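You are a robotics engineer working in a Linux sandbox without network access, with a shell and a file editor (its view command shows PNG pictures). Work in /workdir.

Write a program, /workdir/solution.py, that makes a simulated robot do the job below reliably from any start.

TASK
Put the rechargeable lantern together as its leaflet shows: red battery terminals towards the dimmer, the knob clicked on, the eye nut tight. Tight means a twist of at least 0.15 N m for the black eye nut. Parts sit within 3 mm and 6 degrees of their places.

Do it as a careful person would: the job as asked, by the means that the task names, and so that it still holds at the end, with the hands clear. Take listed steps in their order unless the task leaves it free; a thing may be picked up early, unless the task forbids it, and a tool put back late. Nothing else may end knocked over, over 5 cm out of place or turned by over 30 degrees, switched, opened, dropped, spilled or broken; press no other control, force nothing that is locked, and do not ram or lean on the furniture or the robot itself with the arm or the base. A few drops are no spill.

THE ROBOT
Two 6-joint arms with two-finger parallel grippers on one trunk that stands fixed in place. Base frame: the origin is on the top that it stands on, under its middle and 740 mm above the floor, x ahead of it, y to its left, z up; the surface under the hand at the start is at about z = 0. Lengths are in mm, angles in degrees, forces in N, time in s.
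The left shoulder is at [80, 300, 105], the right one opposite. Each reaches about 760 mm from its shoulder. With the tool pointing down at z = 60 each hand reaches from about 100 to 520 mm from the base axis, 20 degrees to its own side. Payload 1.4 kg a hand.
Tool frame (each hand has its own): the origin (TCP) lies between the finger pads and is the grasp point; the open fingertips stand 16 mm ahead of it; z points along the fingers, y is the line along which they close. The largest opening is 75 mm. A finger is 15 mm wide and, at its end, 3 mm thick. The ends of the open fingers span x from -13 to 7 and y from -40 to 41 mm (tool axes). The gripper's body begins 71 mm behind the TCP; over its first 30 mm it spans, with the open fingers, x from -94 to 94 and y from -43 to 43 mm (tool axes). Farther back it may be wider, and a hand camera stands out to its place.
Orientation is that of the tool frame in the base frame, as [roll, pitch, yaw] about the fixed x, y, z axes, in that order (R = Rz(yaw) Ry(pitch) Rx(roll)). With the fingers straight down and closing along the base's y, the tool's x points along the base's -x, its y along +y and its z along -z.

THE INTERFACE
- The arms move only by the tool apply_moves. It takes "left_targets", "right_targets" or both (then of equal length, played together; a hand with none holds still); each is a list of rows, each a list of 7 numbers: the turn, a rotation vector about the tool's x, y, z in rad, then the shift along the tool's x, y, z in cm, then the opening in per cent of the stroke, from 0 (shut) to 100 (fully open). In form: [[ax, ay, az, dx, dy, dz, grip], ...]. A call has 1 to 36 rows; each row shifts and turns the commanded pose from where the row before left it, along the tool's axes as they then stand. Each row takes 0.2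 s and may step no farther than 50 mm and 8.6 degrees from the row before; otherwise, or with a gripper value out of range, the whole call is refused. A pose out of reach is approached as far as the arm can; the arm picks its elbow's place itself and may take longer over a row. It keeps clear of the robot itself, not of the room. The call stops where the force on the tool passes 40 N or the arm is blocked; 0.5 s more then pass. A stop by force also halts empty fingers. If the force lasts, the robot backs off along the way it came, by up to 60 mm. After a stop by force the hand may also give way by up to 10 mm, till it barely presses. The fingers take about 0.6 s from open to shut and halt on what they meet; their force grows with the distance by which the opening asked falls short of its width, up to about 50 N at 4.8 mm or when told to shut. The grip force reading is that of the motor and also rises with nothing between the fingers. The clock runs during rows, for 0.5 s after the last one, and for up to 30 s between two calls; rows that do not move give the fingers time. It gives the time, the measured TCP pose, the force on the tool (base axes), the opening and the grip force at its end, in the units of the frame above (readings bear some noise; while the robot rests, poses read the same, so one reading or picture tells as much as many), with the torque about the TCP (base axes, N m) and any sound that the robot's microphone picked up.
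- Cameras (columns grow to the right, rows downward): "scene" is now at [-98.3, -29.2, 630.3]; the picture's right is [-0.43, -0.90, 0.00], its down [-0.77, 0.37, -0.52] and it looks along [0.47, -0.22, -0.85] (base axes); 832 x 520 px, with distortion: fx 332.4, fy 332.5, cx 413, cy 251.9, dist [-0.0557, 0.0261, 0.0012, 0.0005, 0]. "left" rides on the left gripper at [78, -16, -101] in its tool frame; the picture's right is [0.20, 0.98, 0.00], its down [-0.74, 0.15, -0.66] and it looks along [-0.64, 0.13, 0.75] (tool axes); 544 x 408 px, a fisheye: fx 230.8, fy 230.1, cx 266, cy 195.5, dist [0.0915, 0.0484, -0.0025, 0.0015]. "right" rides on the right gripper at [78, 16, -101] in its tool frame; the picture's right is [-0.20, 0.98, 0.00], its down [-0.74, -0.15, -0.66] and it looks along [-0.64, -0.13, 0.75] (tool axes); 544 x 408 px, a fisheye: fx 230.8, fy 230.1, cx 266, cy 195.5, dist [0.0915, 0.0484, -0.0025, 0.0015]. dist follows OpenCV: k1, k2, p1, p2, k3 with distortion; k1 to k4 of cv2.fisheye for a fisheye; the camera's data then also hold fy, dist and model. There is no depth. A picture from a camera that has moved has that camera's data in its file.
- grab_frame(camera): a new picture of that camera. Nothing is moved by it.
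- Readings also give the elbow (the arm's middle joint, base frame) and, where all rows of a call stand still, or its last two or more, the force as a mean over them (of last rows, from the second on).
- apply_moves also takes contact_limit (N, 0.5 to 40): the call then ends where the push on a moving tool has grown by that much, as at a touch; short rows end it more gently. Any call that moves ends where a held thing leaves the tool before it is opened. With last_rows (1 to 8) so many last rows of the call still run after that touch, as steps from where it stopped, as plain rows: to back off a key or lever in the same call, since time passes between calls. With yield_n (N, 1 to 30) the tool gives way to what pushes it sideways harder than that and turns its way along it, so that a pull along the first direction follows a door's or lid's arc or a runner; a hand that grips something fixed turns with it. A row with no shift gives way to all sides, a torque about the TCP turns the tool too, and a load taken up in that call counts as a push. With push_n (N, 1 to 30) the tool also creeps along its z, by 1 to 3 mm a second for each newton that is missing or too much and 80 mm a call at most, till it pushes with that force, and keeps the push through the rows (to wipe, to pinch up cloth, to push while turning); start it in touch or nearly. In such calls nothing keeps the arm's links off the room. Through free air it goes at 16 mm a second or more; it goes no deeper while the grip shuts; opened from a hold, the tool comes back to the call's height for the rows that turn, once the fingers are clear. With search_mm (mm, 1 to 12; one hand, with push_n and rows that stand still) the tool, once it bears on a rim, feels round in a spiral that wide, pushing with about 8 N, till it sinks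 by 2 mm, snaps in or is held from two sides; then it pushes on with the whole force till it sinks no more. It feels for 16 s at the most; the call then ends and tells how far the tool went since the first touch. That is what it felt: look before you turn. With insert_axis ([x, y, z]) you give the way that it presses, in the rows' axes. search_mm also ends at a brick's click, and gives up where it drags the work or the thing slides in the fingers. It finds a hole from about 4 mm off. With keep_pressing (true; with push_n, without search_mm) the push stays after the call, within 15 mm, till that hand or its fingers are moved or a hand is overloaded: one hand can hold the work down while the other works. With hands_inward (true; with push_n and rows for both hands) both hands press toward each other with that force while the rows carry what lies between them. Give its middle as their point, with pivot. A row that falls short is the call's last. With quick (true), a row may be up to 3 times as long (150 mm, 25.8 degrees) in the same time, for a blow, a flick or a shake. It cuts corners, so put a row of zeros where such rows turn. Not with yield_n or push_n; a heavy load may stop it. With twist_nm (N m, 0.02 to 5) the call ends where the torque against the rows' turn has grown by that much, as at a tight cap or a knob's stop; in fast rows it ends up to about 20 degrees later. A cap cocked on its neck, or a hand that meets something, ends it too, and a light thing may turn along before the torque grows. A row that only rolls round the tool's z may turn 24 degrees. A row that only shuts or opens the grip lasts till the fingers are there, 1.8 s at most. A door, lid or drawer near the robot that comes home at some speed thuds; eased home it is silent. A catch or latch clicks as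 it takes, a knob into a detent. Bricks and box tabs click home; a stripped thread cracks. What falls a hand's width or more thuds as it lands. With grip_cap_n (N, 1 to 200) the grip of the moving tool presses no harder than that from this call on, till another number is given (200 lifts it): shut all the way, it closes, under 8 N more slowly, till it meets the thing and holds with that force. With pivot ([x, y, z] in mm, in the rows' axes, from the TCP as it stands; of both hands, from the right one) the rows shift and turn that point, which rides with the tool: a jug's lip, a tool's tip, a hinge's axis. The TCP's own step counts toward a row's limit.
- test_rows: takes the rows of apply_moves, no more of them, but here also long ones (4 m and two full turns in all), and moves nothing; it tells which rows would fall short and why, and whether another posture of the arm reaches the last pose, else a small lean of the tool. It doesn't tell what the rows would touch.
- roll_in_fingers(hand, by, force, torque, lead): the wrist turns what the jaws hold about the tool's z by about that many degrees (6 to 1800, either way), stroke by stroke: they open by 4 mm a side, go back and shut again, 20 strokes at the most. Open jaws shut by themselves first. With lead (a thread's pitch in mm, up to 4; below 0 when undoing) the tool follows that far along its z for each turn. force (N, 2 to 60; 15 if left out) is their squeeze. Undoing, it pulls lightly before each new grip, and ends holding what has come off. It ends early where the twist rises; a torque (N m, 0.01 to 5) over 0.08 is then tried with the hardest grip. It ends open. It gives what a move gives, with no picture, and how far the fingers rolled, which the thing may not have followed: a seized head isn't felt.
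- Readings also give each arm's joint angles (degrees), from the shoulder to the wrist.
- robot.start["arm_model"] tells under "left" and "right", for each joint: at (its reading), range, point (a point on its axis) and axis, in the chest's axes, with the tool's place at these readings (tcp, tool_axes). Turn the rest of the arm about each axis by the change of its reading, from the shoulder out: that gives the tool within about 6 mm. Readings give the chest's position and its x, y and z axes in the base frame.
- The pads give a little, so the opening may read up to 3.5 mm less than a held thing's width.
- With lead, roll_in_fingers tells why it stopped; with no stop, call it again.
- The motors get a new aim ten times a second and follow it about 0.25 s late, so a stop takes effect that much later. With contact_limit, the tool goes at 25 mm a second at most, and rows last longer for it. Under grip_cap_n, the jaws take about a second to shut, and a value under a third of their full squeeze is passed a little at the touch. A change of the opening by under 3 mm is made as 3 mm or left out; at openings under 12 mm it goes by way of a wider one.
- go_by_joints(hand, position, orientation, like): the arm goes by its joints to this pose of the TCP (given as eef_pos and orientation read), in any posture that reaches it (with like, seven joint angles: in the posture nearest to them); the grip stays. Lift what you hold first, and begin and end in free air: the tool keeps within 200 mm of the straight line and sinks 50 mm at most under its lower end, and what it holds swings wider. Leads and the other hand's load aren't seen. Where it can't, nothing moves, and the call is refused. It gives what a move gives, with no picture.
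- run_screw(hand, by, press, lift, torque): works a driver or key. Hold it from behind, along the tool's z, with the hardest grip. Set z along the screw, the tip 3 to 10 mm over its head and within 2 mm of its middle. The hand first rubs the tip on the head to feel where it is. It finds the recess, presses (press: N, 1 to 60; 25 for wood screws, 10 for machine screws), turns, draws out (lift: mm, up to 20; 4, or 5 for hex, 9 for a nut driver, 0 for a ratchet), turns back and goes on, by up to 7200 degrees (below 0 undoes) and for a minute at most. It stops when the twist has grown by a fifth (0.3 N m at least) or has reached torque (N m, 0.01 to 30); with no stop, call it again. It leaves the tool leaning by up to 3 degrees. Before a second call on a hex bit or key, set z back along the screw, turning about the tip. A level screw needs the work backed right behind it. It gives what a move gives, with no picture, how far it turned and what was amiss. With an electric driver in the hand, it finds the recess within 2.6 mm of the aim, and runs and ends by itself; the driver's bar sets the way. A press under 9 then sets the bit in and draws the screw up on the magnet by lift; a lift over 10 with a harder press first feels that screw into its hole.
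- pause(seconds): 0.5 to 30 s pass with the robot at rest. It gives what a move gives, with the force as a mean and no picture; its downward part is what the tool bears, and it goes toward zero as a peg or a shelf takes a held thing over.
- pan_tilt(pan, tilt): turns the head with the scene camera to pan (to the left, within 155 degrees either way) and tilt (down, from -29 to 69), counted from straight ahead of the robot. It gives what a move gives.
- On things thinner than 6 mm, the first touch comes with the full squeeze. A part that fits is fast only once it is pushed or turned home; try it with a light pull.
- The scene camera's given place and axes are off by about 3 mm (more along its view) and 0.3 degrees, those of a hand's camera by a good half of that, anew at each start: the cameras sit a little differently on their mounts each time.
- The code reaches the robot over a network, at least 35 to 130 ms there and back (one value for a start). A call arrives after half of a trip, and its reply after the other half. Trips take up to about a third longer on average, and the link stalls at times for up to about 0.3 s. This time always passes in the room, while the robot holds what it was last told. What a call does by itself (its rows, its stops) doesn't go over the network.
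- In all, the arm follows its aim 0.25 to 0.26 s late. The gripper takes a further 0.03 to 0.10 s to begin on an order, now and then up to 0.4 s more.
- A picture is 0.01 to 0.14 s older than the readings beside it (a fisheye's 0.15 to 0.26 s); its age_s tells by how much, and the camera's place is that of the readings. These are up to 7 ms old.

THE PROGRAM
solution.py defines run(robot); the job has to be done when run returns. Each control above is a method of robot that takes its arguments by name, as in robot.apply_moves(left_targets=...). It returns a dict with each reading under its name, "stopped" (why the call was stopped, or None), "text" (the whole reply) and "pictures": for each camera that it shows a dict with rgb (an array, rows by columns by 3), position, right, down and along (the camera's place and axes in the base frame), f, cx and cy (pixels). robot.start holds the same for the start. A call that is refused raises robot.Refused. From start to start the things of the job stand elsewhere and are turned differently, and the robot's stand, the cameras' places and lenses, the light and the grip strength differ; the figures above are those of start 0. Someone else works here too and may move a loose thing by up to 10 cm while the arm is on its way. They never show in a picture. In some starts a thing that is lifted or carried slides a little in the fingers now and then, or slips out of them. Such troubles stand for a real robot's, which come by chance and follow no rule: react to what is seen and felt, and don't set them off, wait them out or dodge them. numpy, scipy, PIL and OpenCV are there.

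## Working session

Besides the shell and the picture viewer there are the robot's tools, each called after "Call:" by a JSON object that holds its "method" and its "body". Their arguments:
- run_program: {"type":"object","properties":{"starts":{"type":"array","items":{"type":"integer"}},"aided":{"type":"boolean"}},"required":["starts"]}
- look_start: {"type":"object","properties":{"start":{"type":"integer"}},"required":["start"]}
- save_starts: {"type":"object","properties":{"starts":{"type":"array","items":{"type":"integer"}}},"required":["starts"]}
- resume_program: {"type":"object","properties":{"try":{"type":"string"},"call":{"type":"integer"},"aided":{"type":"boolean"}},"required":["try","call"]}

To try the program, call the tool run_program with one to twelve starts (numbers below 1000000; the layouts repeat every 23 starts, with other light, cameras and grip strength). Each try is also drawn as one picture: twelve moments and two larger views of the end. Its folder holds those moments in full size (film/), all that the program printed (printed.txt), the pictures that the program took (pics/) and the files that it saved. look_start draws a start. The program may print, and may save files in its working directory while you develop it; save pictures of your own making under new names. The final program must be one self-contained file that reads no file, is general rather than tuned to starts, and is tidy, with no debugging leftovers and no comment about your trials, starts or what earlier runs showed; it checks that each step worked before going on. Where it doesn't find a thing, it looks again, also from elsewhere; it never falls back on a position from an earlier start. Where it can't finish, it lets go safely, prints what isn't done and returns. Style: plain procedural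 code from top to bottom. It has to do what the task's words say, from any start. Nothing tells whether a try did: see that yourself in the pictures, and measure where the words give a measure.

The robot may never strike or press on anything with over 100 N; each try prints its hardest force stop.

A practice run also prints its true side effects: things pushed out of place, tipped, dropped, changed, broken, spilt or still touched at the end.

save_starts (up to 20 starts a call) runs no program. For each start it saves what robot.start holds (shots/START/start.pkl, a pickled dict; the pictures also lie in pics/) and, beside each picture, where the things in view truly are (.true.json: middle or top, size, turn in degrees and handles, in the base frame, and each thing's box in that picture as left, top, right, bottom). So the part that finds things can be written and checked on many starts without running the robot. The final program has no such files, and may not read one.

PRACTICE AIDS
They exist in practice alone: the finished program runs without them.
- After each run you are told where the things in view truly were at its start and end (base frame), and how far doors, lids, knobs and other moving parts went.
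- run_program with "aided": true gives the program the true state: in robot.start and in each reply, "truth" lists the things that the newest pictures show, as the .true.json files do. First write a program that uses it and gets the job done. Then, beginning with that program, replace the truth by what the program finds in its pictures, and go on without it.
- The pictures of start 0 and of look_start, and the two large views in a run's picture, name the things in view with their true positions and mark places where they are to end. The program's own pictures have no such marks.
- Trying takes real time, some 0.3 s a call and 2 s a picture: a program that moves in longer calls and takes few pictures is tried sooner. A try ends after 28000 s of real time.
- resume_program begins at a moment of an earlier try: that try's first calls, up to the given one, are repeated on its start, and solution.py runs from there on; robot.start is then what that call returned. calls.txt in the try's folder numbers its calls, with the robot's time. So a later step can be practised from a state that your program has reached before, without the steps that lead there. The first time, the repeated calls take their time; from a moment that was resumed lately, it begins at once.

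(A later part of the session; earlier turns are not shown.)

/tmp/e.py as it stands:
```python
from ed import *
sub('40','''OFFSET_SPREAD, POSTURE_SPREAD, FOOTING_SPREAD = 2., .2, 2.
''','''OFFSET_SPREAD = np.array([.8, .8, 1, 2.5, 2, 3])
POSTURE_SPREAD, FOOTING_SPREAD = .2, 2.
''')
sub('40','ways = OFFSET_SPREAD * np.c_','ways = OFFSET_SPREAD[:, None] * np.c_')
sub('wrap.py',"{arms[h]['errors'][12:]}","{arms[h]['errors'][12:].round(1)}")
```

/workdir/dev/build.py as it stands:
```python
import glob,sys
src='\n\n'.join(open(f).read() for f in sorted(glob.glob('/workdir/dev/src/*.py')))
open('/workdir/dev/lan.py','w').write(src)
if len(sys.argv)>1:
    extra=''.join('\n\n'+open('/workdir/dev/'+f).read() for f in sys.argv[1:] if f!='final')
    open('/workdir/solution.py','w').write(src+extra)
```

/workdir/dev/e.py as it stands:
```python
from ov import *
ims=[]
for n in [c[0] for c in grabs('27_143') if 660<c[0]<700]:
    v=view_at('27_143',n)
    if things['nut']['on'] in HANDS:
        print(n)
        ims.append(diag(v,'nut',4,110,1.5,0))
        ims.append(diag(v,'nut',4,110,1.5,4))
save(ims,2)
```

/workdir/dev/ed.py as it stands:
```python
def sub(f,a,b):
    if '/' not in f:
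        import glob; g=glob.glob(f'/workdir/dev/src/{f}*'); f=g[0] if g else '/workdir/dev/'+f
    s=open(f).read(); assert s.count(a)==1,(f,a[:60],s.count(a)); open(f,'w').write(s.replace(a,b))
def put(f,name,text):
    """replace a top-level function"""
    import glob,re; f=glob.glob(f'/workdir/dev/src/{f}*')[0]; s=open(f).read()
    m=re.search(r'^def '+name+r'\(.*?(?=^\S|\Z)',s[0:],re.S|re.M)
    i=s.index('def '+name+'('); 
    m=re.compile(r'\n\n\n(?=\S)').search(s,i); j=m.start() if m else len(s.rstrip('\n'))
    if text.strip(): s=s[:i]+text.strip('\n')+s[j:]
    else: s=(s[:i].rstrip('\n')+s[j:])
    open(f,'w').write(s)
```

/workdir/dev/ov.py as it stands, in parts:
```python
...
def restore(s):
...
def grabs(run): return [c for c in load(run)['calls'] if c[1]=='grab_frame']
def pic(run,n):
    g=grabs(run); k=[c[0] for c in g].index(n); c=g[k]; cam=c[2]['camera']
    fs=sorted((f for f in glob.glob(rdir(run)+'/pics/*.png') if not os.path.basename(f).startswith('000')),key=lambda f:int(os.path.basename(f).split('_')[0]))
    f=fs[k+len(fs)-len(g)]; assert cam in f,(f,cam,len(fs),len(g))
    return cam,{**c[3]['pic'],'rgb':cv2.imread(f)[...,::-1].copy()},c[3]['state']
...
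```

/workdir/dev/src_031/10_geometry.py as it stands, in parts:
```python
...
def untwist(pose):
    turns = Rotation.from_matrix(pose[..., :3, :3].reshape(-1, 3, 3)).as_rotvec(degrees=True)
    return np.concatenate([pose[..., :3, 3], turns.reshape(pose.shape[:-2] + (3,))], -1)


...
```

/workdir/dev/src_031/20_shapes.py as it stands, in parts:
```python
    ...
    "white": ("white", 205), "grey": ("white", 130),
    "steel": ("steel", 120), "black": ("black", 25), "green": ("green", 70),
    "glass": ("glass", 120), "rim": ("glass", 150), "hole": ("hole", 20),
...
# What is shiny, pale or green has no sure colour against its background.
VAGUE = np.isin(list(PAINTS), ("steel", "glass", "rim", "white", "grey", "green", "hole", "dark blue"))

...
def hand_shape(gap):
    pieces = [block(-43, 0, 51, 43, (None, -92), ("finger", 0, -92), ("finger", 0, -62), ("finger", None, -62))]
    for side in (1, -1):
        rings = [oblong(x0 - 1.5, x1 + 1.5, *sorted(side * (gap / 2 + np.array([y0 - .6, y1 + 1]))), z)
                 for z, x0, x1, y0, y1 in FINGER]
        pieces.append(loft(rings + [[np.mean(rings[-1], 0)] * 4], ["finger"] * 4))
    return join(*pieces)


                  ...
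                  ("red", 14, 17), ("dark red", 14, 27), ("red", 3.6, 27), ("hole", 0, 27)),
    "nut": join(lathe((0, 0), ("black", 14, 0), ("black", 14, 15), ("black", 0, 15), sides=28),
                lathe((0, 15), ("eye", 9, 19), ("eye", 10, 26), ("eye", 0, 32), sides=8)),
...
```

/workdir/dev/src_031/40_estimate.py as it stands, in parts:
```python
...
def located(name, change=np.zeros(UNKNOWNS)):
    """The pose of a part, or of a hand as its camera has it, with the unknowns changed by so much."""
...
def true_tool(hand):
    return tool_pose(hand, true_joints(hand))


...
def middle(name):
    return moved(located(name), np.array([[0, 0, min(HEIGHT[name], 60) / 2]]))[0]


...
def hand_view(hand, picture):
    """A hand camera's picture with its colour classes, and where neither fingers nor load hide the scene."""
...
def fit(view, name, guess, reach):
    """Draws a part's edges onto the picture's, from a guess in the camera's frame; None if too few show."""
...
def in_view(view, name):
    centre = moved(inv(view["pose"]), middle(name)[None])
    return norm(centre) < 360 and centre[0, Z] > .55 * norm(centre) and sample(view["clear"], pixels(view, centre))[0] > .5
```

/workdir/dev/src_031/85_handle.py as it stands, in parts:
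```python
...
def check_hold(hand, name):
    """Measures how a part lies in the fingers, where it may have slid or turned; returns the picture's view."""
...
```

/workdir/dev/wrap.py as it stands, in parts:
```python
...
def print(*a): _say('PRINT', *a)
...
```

```bash
cd /workdir/dev; cat src/30_pictures.py
```

```text
# ---------------------------------------------------------------- pictures

table_shades = {}


def pixels(view, points):
    """Where points in the camera's frame fall in its picture."""
    x, y, z = np.moveaxis(points, -1, 0)
    k = view["dist"]
    if view["model"] == "fisheye":
        off = np.hypot(x, y) + 1e-9
        angle = np.arctan2(off, z)
        scale = angle * np.polyval([*k[3::-1], 1], np.minimum(angle, 1.5) ** 2) / off
        u, v = x * scale, y * scale
    else:
        x, y = x / np.maximum(z, 1), y / np.maximum(z, 1)
        r2 = np.minimum(x * x + y * y, 3)
        scale = 1 + r2 * (k[0] + r2 * (k[1] + r2 * k[4])) + 2 * (k[2] * y + k[3] * x).clip(-.01, .01)
        u, v = x * scale + k[3] * r2, y * scale + k[2] * r2
    return np.stack([u * view["f"] + view["cx"], v * view["fy"] + view["cy"]], -1)


def rays(view, uv):
    """The unit rays through these pixels, in the camera's frame."""
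    focal, centre = np.array([view["f"], view["fy"]]), np.array([view["cx"], view["cy"]])
    flat = (uv - centre) / focal
    if view["model"] == "fisheye":
        off = norm(flat, axis=-1, keepdims=True) + 1e-9
        angles = np.linspace(0, 1.5, 300)
        angle = np.interp(off, angles * np.polyval([*view["dist"][3::-1], 1], angles ** 2), angles)
        return np.concatenate([np.sin(angle) * flat / off, np.cos(angle)], -1)
    ray = np.concatenate([flat, np.ones_like(flat[..., :1])], -1)
    for _ in range(5):
        ray[..., :2] += (uv - pixels(view, ray * 100)) / focal
    return ray / norm(ray, axis=-1, keepdims=True)


def sample(image, uv):
    """The image at these pixels, and 0 beyond its border."""
    flat = np.float32(uv).reshape(-1, 2).clip(-9, 9999)
    padded = np.resize(flat, (len(flat) // 1000 + 1, 1000, 2))
    values = cv2.remap(image, padded, None, cv2.INTER_LINEAR)
    return values.reshape((-1,) + image.shape[2:])[:len(flat)].reshape(uv.shape[:-1] + image.shape[2:])


def colour_classes(camera, rgb):
    """How much each pixel is of each colour, whatever the light; the green table is the grey card."""
    image = rgb.astype(np.float32)
    r, g, b = image.transpose(2, 0, 1)
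    bare = image[g > np.maximum(1.15 * np.sqrt(r * b) + 3, .9 * np.maximum(r, b))]
    shades = table_shades.setdefault(camera, [])
    shades.append(np.r_[np.median(bare, 0) * len(bare), len(bare)] if len(bare) else np.r_[100, 127, 97, 1])
    total = np.sum(shades, 0)
    image *= np.float32([100, 127, 97] / total[:3] * total[3])
    r, g, b = cv2.GaussianBlur(image, (0, 0), .6).transpose(2, 0, 1)
    warm, sunny, light = (r - g) / (r + g + 12), (g - b) / (g + b + 12), (r + g + b) / 3
    blue = ramp(sunny, 0, -.18) * ramp(warm + 4 * sunny, 0, -.1) * ramp(light, 12, 25)
    red = ramp(warm, .08, .3) * ramp(sunny, .5, .3) * (1 - blue)
    yellow = ramp(sunny, .22, .42) * ramp(warm, -.06, .02) * ramp(warm, .45, .3) * ramp(light, 35, 55)
    table = ramp((sunny - warm) / 2, .045, .095) * (1 - yellow)
    plain = (1 - red) * (1 - blue) * (1 - yellow)
    black = ramp(light, 75, 45) * plain * np.maximum(1 - table, ramp(light, 45, 30))
    green = ramp(-warm, .13, .24) * ramp(sunny, .08, .16) * ramp(light, 20, 35)
    return {
        "image": image, "red": red, "yellow": yellow, "blue": blue, "table": table, "steel": plain * (1 - table),
        "black": black, "green": green, "dark": np.maximum(black, green),
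        "white": ramp(light, 85, 150) * (1 - red) * (1 - table) * (1 - blue),
        "glass": ramp(sunny, .115, .07) * ramp(light, 60, 90) * (1 - red) * (1 - blue),
        "hole": ramp(r / (cv2.blur(r, (15, 15)) + 5), .7, .35),
        "pale": ramp(g - cv2.blur(g, (15, 15)), 5, 50)}


def normals(faces):
    return np.cross(faces[:, 2] - faces[:, 0], faces[:, 3] - faces[:, 1])


def cast(faces, directions):
    """The nearest face that each ray from the origin meets (or -1), and its distance."""
    normal = normals(faces)
    offset = (normal * faces[:, 0]).sum(1)
    facing = np.flatnonzero(offset < 0)
    walls = np.float32(np.cross(faces[facing], np.roll(faces[facing], -1, 1)))
    within = np.ones((len(directions), len(facing)), bool)
    for side in range(4):
        within &= np.float32(directions) @ walls[:, side].T <= 0
    ray, hit = np.nonzero(within)
    hit = facing[hit]
    distance = offset[hit] / np.minimum((normal[hit] * directions[ray]).sum(1), -1e-9)
    order = np.argsort(-distance)
    face, depth = np.full(len(directions), -1), np.full(len(directions), np.inf)
    face[ray[order]], depth[ray[order]] = hit[order], distance[order]
    return face, depth


def render(view, faces):
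    """A coarse cast for the whole picture: for each pixel the face that shows (or -1), and its distance."""
    height, width = view["rgb"].shape[:2]
    lattice = grid(np.arange(1.5, height + 1, 4), np.arange(1.5, width + 1, 4))[:, ::-1]
    coarse = np.reshape(cast(faces, rays(view, lattice)), (2, (height + 3) // 4, -1))
    face, depth = coarse.repeat(4, 1).repeat(4, 2)[:, :height, :width]
    return np.int32(face), np.float32(depth.clip(0, 1e4))


def stencil(view, shape, pose):
    """Points of a shape that the camera sees, by colour class, and points just round its outline."""
    faces, paint = posed(inv(view["pose"]) @ pose, shape)
    uv = pixels(view, faces.reshape(-1, 3))
    low, high = uv.min(0), uv.max(0)
    pad = 2 + .14 * (high - low)
    directions = rays(view, grid(*np.linspace(low - pad, high + pad, 36).T))
    face, depth = cast(faces, directions)
    beside, near = (minimum_filter(depth.reshape(36, 36), size).ravel() for size in (3, 7))
    colour = np.where(face >= 0, COLOUR[paint[face]], np.where(np.isinf(beside) & np.isfinite(near), "around", "blank"))
    points = moved(view["pose"], directions * np.where(face >= 0, depth, np.minimum(near, 1e4))[:, None])
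    return {name: points[colour == name] for name in sorted(set(colour) - {"blank", "hole"})}


def likeness(view, groups, main_colour, shifts):
    """How well a stencil agrees with the picture at each of these shifts, from 0 to 1."""
    inside, total, around, shown = 0, 1e-9, 0, 1
    for colour, points in groups.items():
        weight = len(points) ** .5
        points = points[np.linspace(0, len(points) - 1, min(len(points), int(6 + 2 * weight))).astype(int)]
        uv = pixels(view, moved(inv(view["pose"]), points + shifts[:, None]))
        clear = sample(view["clear"], uv)
        seen = clear.sum(1) + 1e-9
        if colour == "around":
            fits = (1 - sample(view[main_colour], uv)) * (.6 + .4 * sample(view["table"], uv))
            around = (fits * clear).sum(1) / seen
        else:
            inside += weight * (sample(view[colour], uv) * clear).sum(1) / len(points)
            total += weight * seen / len(points)
        if colour in ("around", main_colour):
            shown = shown * ramp(seen / len(points), .15, .6)
    return inside / total * around * shown + np.zeros(len(shifts))


def match(view, shape, main_colour, pose, reach, step, turns=(0,), taken=()):
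    """The best likeness of a shape on the table within reach of a pose, and the pose that gives it."""
    best = (-1, pose)
    for _ in range(3):
        line = np.arange(-int(reach / step), int(reach / step) + 1) * step
        shifts = grid(line, line, [0])
        shifts = shifts[norm(shifts, axis=1) <= reach + 1e-6]
        free = np.ones(len(shifts))
        for place, room in taken:
            free *= norm((pose[:3, 3] + shifts - place)[:, :2], axis=1) > room
        best = (-1, pose)
        for degrees in turns:
            turned = shift(*pose[:3, 3]) @ turn(Z, degrees) @ shift(*-pose[:3, 3]) @ pose
            scores = likeness(view, stencil(view, shape, turned), main_colour, shifts) * free
            if scores.max() > best[0]:
                best = scores.max(), shift(*shifts[scores.argmax()]) @ turned
        if best[0] < .15:
            break
        pose, reach, step = best[1], 1.5 * step, step / 2
        if len(turns) > 1:
            turns = np.array([-.5, 0, .5]) * (turns[1] - turns[0])
    return best


def outline(view, shape, local, others):
    """Points along the edges of a shape that should show, with the paints on their two sides."""
    faces, paint = posed(local, shape)
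    facing = (normals(faces) * faces[:, 0]).sum(1) < 0
    face, side, beyond = shape[2].T
    keep = facing[face] & (COLOUR[paint[face]] != "blank") & (~facing[beyond] | (paint[face] < paint[beyond]))
    face, side = face[keep], side[keep]
    a, b = faces[face, side], faces[face, (side + 1) % 4]
    lengths = norm(pixels(view, a) - pixels(view, b), axis=1).clip(1e-6, 300)
    ends = np.r_[0, np.cumsum(lengths)]
    along = np.arange(.5, ends[-1], max(1.5, ends[-1] / 900))
    edge = np.searchsorted(ends, along) - 1
    share = (along - ends[edge]) / lengths[edge]
    share = share / (share + (1 - share) * (norm(b, axis=1) / norm(a, axis=1))[edge])
    points = a[edge] + (b - a)[edge] * share[:, None]
    uv, far = pixels(view, points), norm(points, axis=1)
    tangent = pixels(view, points + (b - a)[edge] * 1e-3) - uv
    outward = tangent[:, ::-1] * [-1, 1] / (norm(tangent, axis=1, keepdims=True) + 1e-12)
    all_faces, all_paint = join((faces, paint), *others)
    hit, depth = cast(all_faces, rays(view, np.concatenate([uv + off * outward for off in (-.15, .15, -1.2, 1.2)])))
    hit, depth = hit.reshape(4, -1), depth.reshape(4, -1)
    sides = np.append(all_paint, PAINT["table"])[hit]
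    keep = (abs(depth[0] - far) < 12) & (depth[:2].max(0) > far - 2) & (sides[0] == paint[face[edge]]) & (sides[0] != sides[1])
    broad = np.where(COLOUR[sides[0]] == COLOUR[sides[1]], sides[2:] == sides[:2], COLOUR[sides[2:]] == COLOUR[sides[:2]])
    keep &= broad.all(0) & (sides[1] != PAINT["finger"])
    keep &= (uv > 5).all(1) & (uv < np.array(view["rgb"].shape[1::-1]) - 6).all(1) & (points[:, Z] > .3 * far)
    rim = (hit[1] < 0) | (hit[1] >= len(faces))
    return moved(inv(local), points[keep]), outward[keep], sides[:2, keep], rim[keep]


def find_edges(view, uv, outward, sides, reach):
    """How far out from each point its edge lies in the picture, in pixels, and how sure that is."""
    def falling(profile, width):
        return -gaussian_filter1d(profile, width, axis=1, order=1, mode="nearest")

    offsets = np.arange(-reach - 4, reach + 4.1, .5)
    lines = uv[:, None] + offsets[:, None] * outward[:, None]
    lines = np.stack([lines + across * (outward[:, ::-1] * [-1, 1])[:, None] for across in (-1, 0, 1)])
    rgb, row = sample(view["image"], lines).mean(0), np.arange(len(uv))
    inner, outer = COLOUR[sides]
    profile = np.zeros(rgb.shape[:2])
    for colour in sorted((set(inner) | set(outer)) - {"table", "blank"}):
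        profile += sample(view[colour], lines).mean(0) * (1. * (inner == colour) - (outer == colour))[:, None]
    shaded = inner == outer
    profile[shaded] = (rgb.mean(2) * np.sign(BRIGHTNESS[sides[0]] - BRIGHTNESS[sides[1]])[:, None] / 90)[shaded]
    fall = falling(profile, 1.6)
    vague = VAGUE[sides[0]] & ~shaded
    fall[vague] = (fall.clip(0) + .45 * norm(falling(rgb, 1.6), axis=2) / (rgb.mean(2) + 30))[vague]
    fall *= (fall >= np.roll(fall, 1, 1)) & (fall > np.roll(fall, -1, 1)) & (abs(offsets) <= reach + .5)
    at = np.argmax(fall * np.exp(-.5 * (offsets / reach) ** 2), 1).clip(7, len(offsets) - 8)
    sure = ramp(fall[row, at], .012, .07) * np.where(shaded, .3, 1)
    fall = falling((rgb * (rgb[row, at - 4] - rgb[row, at + 4])[:, None]).sum(2), 1.2)
    at += np.argmax(fall[row[:, None], at[:, None] + np.arange(-3, 4)], 1) - 3
    before, peak, after = (fall[row, at + step] for step in (-1, 0, 1))
    return offsets[at] + np.clip(.25 * (before - after) / np.minimum(before - 2 * peak + after, -1e-6), -.5, .5), sure
```

```bash
cd /workdir/dev; sed -i 's/\["finger"\] \* 4))/["finger"] * len(FINGER)))/' src/20_shapes.py; python3 build.py; python3 e.py
```

```text
683
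687
688
693
```

View /workdir/tmp/o.png

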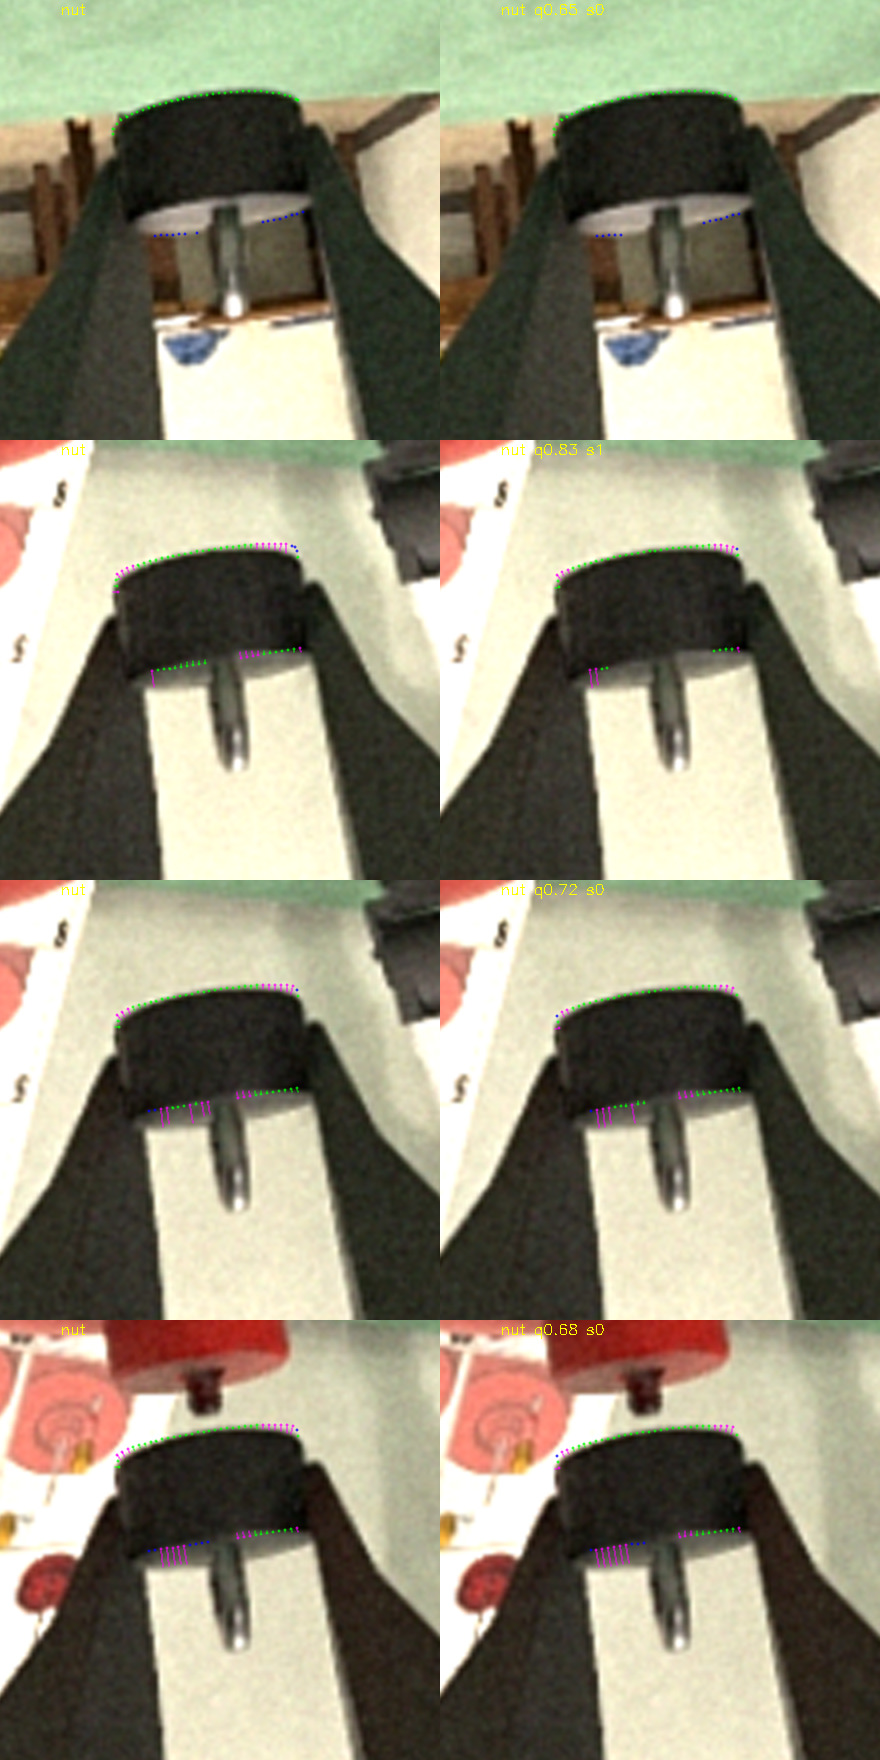

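```bash
cd /workdir/dev; cat pe.py | head -40; cat util.py; ls ../runs | grep -E "^02[4-7]"; cat > e1.py <<'E'
# replays check_hold / refine for the nut on recorded pictures and compares with the truth
from ov import *
import sys
KN=dict(base='base', battery='battery', dimmer='switch', deck='deck', knob='knob', reflector='reflector', column='column', globe='globe', hood='hood', nut='eye nut')
name=sys.argv[1]
for d in sorted(glob.glob('/workdir/runs/027_*')):
    first=True; out=[]
    for c in grabs(d):
        s=c[3]['state']; cam=c[2]['camera']
        if cam=='scene' or name not in s['things']: continue
        on=s['things'][name]['on']
        if on==cam:
            if not first: continue
            first=False
            _,p,s=pic(d,c[0]); restore(s); L.picture=lambda h:p
            before=located(name); res=[]
            acc=L.accept; L.accept=lambda v,r:(res.append(r),acc(v,r))
            check_hold(cam,name); L.accept=acc
            out.append(f"H{c[0]} q{res[0]['quality']:.2f} s{res[0]['surprise']:.0f} d{untwist(inv(before)@located(name)).round(1)}" if res else 'NOFIT')
        elif on is None:
            first=True
            _,p,s=pic(d,c[0]); restore(s)
            if norm(true_tool(cam)[:3,3]-middle(name))<200:
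                v=hand_view(cam,p)
                if in_view(v,name):
                    r=fit(v,name,inv(v['pose'])@located(name),6)
                    out.append(f"{r['quality']:.2f}" if r else '-')
    print(d[-3:],*out)
E
python3 e1.py nut
```

```text
from ov import *
import re, ov
# perception error of held part relative to base at first push_in: estimate - truth in (tool x horizontal, tool y, z)
KN=dict(base='lantern base', battery='battery', dimmer='switch', deck='deck', knob='knob', reflector='reflector', column='column', globe='globe', hood='hood', nut='eye nut')
CZ=dict(battery=17.3,dimmer=27,deck=17.6,knob=7.5,reflector=6.5,column=32,globe=42,hood=13.5,nut=15)
VAR=os.environ.get('VAR','pass').split('|'); rows=[[] for v in VAR]
for d in sorted(sum([glob.glob(f'/workdir/runs/{int(a):03d}_*') for a in sys.argv[1:]],[])):
    Ls=open(d+'/log.txt').read().split('\n'); calls=load(d)['calls']; by={c[0]:c for c in calls}; done=set(); out=[]
    for i,l in enumerate(Ls):
        m=re.match(r'\[ *(\d+)\]( +)push_in\((\w+),([\w ]+),',l)
        if not m or m[4] in done: continue
        n,h,name=int(m[1]),m[3],m[4]; done.add(name)
        g=max(c[0] for c in calls if c[1]=='grab_frame' and c[0]<=n)
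        cam,p,s=pic(d,g)
        for vi,v in enumerate(VAR):
            restore(s); L.picture=lambda c,p=p: p
            if 'trail' not in s['arms'][h]:
                q=None
                for k in range(g-12,g):
                    if h+'_eef_pos' in by[k][3]: r=arm_joints(h,read_pose(by[k][3],h)); q=r if q is None else np.clip(q,r-BACKLASH,r+BACKLASH)
                arms[h].update(joints=q,trail=q)
            try: view=check_hold(h,name); exec(v); refine(view,'base')
            except Trouble: continue
            errs=[]; B=None
            for k in range(g-8,n+3):
                c=by.get(k); t=c and c[3].get('truth')
                if t: B=([x for x in t if 'lantern base' in x['name']] or [B])[0]
                if k<g or not t or h+'_eef_pos' not in c[3] or not B: continue
                P=[x for x in t if KN[KIND[name]] in x['name']]
                note_joints(h,read_pose(c[3],h)); T=true_tool(h)
                if not P: continue
                q=min(P,key=lambda x:norm(np.array(x['centre'])-c[3][h+'_eef_pos']))
                est=moved(inv(located('base'))@located(name),np.array([[0,0,CZ[KIND[name]]]]))[0]
                tru=moved(inv(shift(*B['centre'][:2])@turn(Z,B['yaw'])),np.array([q['centre']]))[0]
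                dd=located('base')[:3,:3]@(est-tru); y=T[:2,1]/norm(T[:2,1]); x=np.array([-y[1],y[0]])
                errs.append([dd[:2]@x,dd[:2]@y*SIDE[h],dd[2]])
            if errs and norm(np.mean(errs,0))<20:
                e=np.mean(errs,0); rows[vi].append((KIND[name],*e))
                if vi==len(VAR)-1 and norm(e[:2])>2: out.append(f"{n}:{KIND[name][:4]}({e[0]:.1f},{e[1]:.1f},{e[2]:.1f})")
    if out: print(d[-12:],*out)
import lan as L, pickle, json, glob, numpy as np, cv2, time
from lan import *
from mont import montage,label,crop
np.set_printoptions(precision=2,suppress=True,linewidth=170)
TRUE={'lantern base':'base','blue battery':'battery','dimmer switch':'dimmer','lantern deck':'deck','reflector ring':'reflector','lamp column':'column','clear globe':'globe','lantern hood':'hood','black eye nut':'nut','yellow dimmer knob':'knob','lantern leaflet':'leaflet'}
def read_tool(r,h):
    T=shift(*r[h+'_eef_pos']);T[:3,:3]=Rotation.from_euler('xyz',r[h+'_orientation'],degrees=True).as_matrix();return T
def fake_init(r):
    table_shades.clear();things.clear();covariance[:]=0;room.clear();room.update(fixed=[],clutter=[])
    for h in HANDS:
        arms[h]=dict(joints=arm_joints(h,read_tool(r,h)),gap=r[h+'_finger_gap'],errors=np.zeros(21),barred=[]);doubt_offsets(h)
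        if 'pictures' in r: arms[h]['mount']=inv(read_tool(r,h))@camera_pose(r['pictures'][h])
def layout(s):
    d={}
    for f in glob.glob(f'/workdir/shots/{s%23}/pics/*.true.json'):
        for t in json.load(open(f))['things']:
            if t['name'] in TRUE: d[t['name'],tuple(t['centre'])]=t
    return [(TRUE[t['name']],shift(*t['centre'][:2])@turn(Z,t['yaw'])) for t in d.values()]
def draw(im,view,shape,pose,col=(255,255,0)):
    uv=pixels(view,moved(inv(view['pose'])@pose,shape[0].reshape(-1,3)))
    cv2.polylines(im,[cv2.convexHull(np.int32(uv.clip(-2000,2000)))],True,col,1)
024_start103
024_start108
024_start111
024_start47
025_start109
025_start110
025_start113
025_start114
025_start115
025_start117
025_start118
025_start119
025_start120
025_start121
025_start122
025_start130
026_start23
027_start143
027_start144
027_start145
027_start146
027_start147
027_start148
027_start151
027_start152
027_start155
027_start156
027_start159
027_start160
143 0.66 0.74 0.85 0.85 0.78 0.77 0.52 0.89 0.75 0.76 0.70 H683 q0.65 s0 d[ 0.   0.3 -0.2 -0.  -0.   0.1] 0.09 0.12 0.13 - - - 0.73 0.82 0.90 0.76 0.86 0.91 0.90 0.89 0.81 H778 q0.80 s2 d[-0.3  0.3  0.6  0.2  0.1 -0.1] 0.77 0.85 0.91 0.88 0.93 0.77 0.70 H820 q0.75 s0 d[ 0.1 -0.  -0.3 -0.   0.1  0. ]
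144 0.74 0.88 0.86 0.87 0.88 0.83 0.90 0.87 0.86 0.80 0.86 0.78 H594 q0.78 s1 d[ 0.9 -0.6  0.9 -0.   0.1  0. ] 0.89 0.92 0.93 0.85 H620 q0.86 s2 d[ 0.  -0.5 -0.3  0.2  0.1 -0. ]
145 0.71 0.86 0.69 0.89 0.88 0.76 0.91 0.70 0.77 0.80 0.69 0.75 0.77 0.85 0.24 0.77 0.80 0.78 0.77 0.86 0.85 0.90 0.71 0.69 0.74 0.79 0.82 0.82 0.78 0.80 0.73 0.69 0.59 0.70 0.78 0.91 0.93 0.89 0.71 H800 q0.80 s1 d[ 0.4 -0.1 -0.2  0.1  0.3 -0. ]
146 0.70 0.73 - - 0.75 0.81 0.91 0.88 0.63 0.91 0.90 0.87 0.90 0.80 0.80 0.82 0.84 0.88 0.87 0.91 0.89 0.86 0.69 0.89 0.90 0.85 0.74 0.79 0.79 0.65 0.64 0.85 0.91 0.90 0.85 0.84 H580 q0.88 s2 d[-0.3 -0.  -0.3  0.1 -0.3  0. ]
147 0.12 0.90 0.78 0.60 0.68 0.90 0.68 0.73 0.70 0.69 0.80 0.82 0.72 0.80 0.74 0.74 0.78 0.75 0.74 0.87 0.85 0.88 - 0.75 0.72 - 0.65 0.77 0.84 0.79 0.75 0.88 0.80 0.74 0.85 H561 q0.85 s1 d[-0.1 -0.4  0.2 -0.2 -0.   0. ]
148 0.59 0.84 0.88 0.90 0.62 0.72 0.72 0.70 0.83 0.90 0.86 0.86 0.89 0.70 0.83 0.75 0.74 H675 q0.89 s3 d[ 0.3 -0.2 -0.4  0.2 -0.1  0. ]
151 0.84 0.84 0.84 0.84 0.90 0.70 0.60 0.77 0.79 0.79 0.76 0.87 0.88 0.71 0.92 0.93 0.79 H1152 q0.88 s1 d[-0.4  0.3 -0.7 -0.3  0.2 -0. ]
152 0.76 0.76 0.74 0.78 0.57 0.60 0.85 0.84 0.79 0.77 0.82 0.78 0.84 0.82 0.76 0.91 0.86 0.88 0.80 H531 q0.85 s2 d[ 0.3  0.  -0.3 -0.1  0.4 -0. ]
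155 0.87 0.88 0.88 0.86 0.67 0.68 - - 0.88 0.91 0.92 0.69 H797 q0.87 s0 d[ 0.3 -0.1  0.4 -0.1 -0.1  0. ] 0.88 0.89 0.73 0.75 H826 q0.85 s1 d[-0.1 -0.3 -0.1 -0.   0.1  0.1]
156 0.88 0.89 0.90 0.90 0.91 0.91 0.90 0.90 0.91 0.90 0.91 - - 0.92 0.87 0.88 0.87 0.89 0.90 0.87 0.87 0.92 0.92 0.92 0.72 H520 q0.87 s1 d[-0.  -0.4 -0.7  0.   0.3  0. ] 0.79 0.91 0.93 0.77 H545 q0.88 s0 d[-0.5 -0.1 -0.2  0.1  0.  -0. ]
159 0.16 0.80 0.90 0.87 0.90 0.90 0.90 0.91 0.92 0.88 0.86 0.79 0.82 0.89 0.90 0.91 0.90 0.90 0.90 0.82 0.88 0.91 0.91 0.87 0.85 0.90 0.90 0.90 0.76 0.88 0.86 0.82 0.82 H842 q0.87 s0 d[ 0.1 -0.2 -0.  -0.1  0.2  0. ]
160 0.91 0.90 0.85 0.87 0.83 0.77 0.80 0.90 0.88 0.79 0.85 0.79 0.90 0.90 0.91 0.92 0.90 0.77 0.80 0.89 0.92 0.93 0.93 0.93 0.91 0.87 0.87 0.77 H856 q0.82 s0 d[-0.3  0.  -0.7  0.1  0.1  0.1]
```

```bash
cd /workdir/dev; cat > e.py <<'E'
from ed import *
sub('20','"steel": ("steel", 120), "black": ("black", 25), "green"','"steel": ("steel", 120), "black": ("black", 25), "sheen": ("black", 55), "green"')
sub('20','("steel", "glass", "rim", "white", "grey", "green", "hole", "dark blue"))','("steel", "sheen", "glass", "rim", "white", "grey", "green", "hole", "dark blue"))')
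sub('20','("black", 14, 15), ("black", 0, 15), sides=28)','("black", 14, 15), ("sheen", 0, 15), sides=28)')
E
python3 e.py; python3 build.py; python3 e1.py nut; grep -n "PAINT\|BRIGHT" src/5*.py
```

```text
143 0.77 0.82 0.85 0.86 0.87 0.85 0.75 0.90 0.93 0.91 0.80 H683 q0.89 s2 d[-0.  -0.  -0.3 -0.2  0.1  0.1] 0.14 0.14 0.14 - - - 0.73 0.85 0.89 0.76 0.89 0.90 0.89 0.89 0.88 H778 q0.83 s3 d[-0.3  0.4  0.6  0.2  0.2 -0.1] 0.87 0.89 0.90 0.87 0.93 0.85 0.71 H820 q0.79 s0 d[ 0.1 -0.  -0.4 -0.1  0.2  0. ]
144 0.73 0.89 0.86 0.87 0.89 0.85 0.90 0.81 0.91 0.88 0.88 0.79 H594 q0.80 s1 d[ 0.9 -0.6  0.9 -0.   0.1  0. ] 0.89 0.92 0.93 0.87 H620 q0.86 s2 d[-0.  -0.5 -0.3  0.2  0.2 -0. ]
145 0.83 0.90 0.85 0.88 0.86 0.74 0.91 0.81 0.89 0.85 0.79 0.91 0.77 0.84 0.17 0.89 0.89 0.75 0.75 0.85 0.85 0.90 0.67 0.87 0.86 0.80 0.83 0.89 0.85 0.86 0.85 0.87 0.73 0.67 0.81 0.91 0.93 0.90 0.73 H800 q0.82 s0 d[ 0.3 -0.2 -0.1  0.1  0.2 -0. ]
146 0.69 0.69 - - 0.78 0.82 0.93 0.90 0.68 0.89 0.94 0.89 0.90 0.79 0.79 0.82 0.83 0.88 0.86 0.91 0.89 0.84 0.76 0.89 0.90 0.87 0.79 0.79 0.78 0.76 0.65 0.85 0.90 0.90 0.83 0.87 H580 q0.88 s3 d[-0.4 -0.1 -0.3  0.1 -0.1  0. ]
147 0.12 0.90 0.76 0.67 0.68 0.90 0.87 0.87 0.88 0.89 0.86 0.85 0.74 0.90 0.84 0.84 0.89 0.91 0.89 0.90 0.88 0.88 - 0.75 0.75 - 0.88 0.90 0.89 0.86 0.84 0.89 0.88 0.76 0.86 H561 q0.83 s1 d[-0.1 -0.5  0.1 -0.1  0.1  0. ]
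148 0.77 0.83 0.90 0.90 0.74 0.76 0.76 0.71 0.85 0.90 0.91 0.91 0.90 0.80 0.91 0.92 0.92 H675 q0.89 s4 d[ 0.2 -0.3 -0.4  0.1 -0.1  0. ]
151 0.85 0.85 0.88 0.87 0.89 0.71 0.58 0.82 0.84 0.87 0.79 0.86 0.87 0.78 0.92 0.93 0.79 H1152 q0.88 s1 d[-0.4  0.3 -0.7 -0.3  0.2 -0. ]
152 0.82 0.81 0.76 0.84 0.55 0.58 0.82 0.83 0.85 0.82 0.84 0.83 0.86 0.84 0.81 0.92 0.91 0.90 0.80 H531 q0.86 s2 d[ 0.3 -0.  -0.2 -0.2  0.3 -0. ]
155 0.87 0.87 0.88 0.86 0.69 0.70 - - 0.91 0.91 0.92 0.72 H797 q0.87 s0 d[ 0.3 -0.1  0.4 -0.1 -0.1  0. ] 0.90 0.91 0.87 0.78 H826 q0.84 s2 d[-0.2 -0.4 -0.2 -0.2  0.2  0. ]
156 0.88 0.89 0.90 0.90 0.90 0.91 0.90 0.90 0.91 0.90 0.90 0.57 0.57 0.91 0.87 0.87 0.87 0.88 0.89 0.86 0.87 0.92 0.92 0.89 0.71 H520 q0.86 s1 d[-0.  -0.4 -0.7  0.   0.3  0. ] 0.83 0.90 0.93 0.79 H545 q0.88 s0 d[-0.5 -0.1 -0.2  0.   0.  -0. ]
159 0.17 0.79 0.89 0.86 0.90 0.90 0.90 0.91 0.92 0.88 0.84 0.81 0.85 0.89 0.89 0.91 0.90 0.90 0.90 0.86 0.88 0.91 0.91 0.86 0.85 0.89 0.89 0.90 0.74 0.90 0.89 0.77 0.84 H842 q0.85 s0 d[ 0.1 -0.2  0.  -0.2  0.2  0. ]
160 0.91 0.90 0.84 0.86 0.88 0.93 0.85 0.89 0.87 0.84 0.86 0.85 0.90 0.90 0.91 0.92 0.90 0.90 0.91 0.89 0.92 0.92 0.91 0.93 0.91 0.88 0.88 0.84 H856 q0.82 s0 d[-0.3  0.1 -0.7  0.1  0.2  0.1]
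src/52_fallen.py:7:BRIGHT = ("red", "blue", "yellow", "table")  # the colour classes that no other one is taken for
src/52_fallen.py:15:    return shift(z=-moved(poses, faces[paint != PAINT["eye"], 0])[..., Z].min(-1)) @ poses
src/52_fallen.py:44:    known = np.append(paint, PAINT["blank"])[face]
src/52_fallen.py:52:        alike = (COLOUR == COLOUR[own]) | ~np.isin(COLOUR, BRIGHT) & (COLOUR[own] not in BRIGHT)
```

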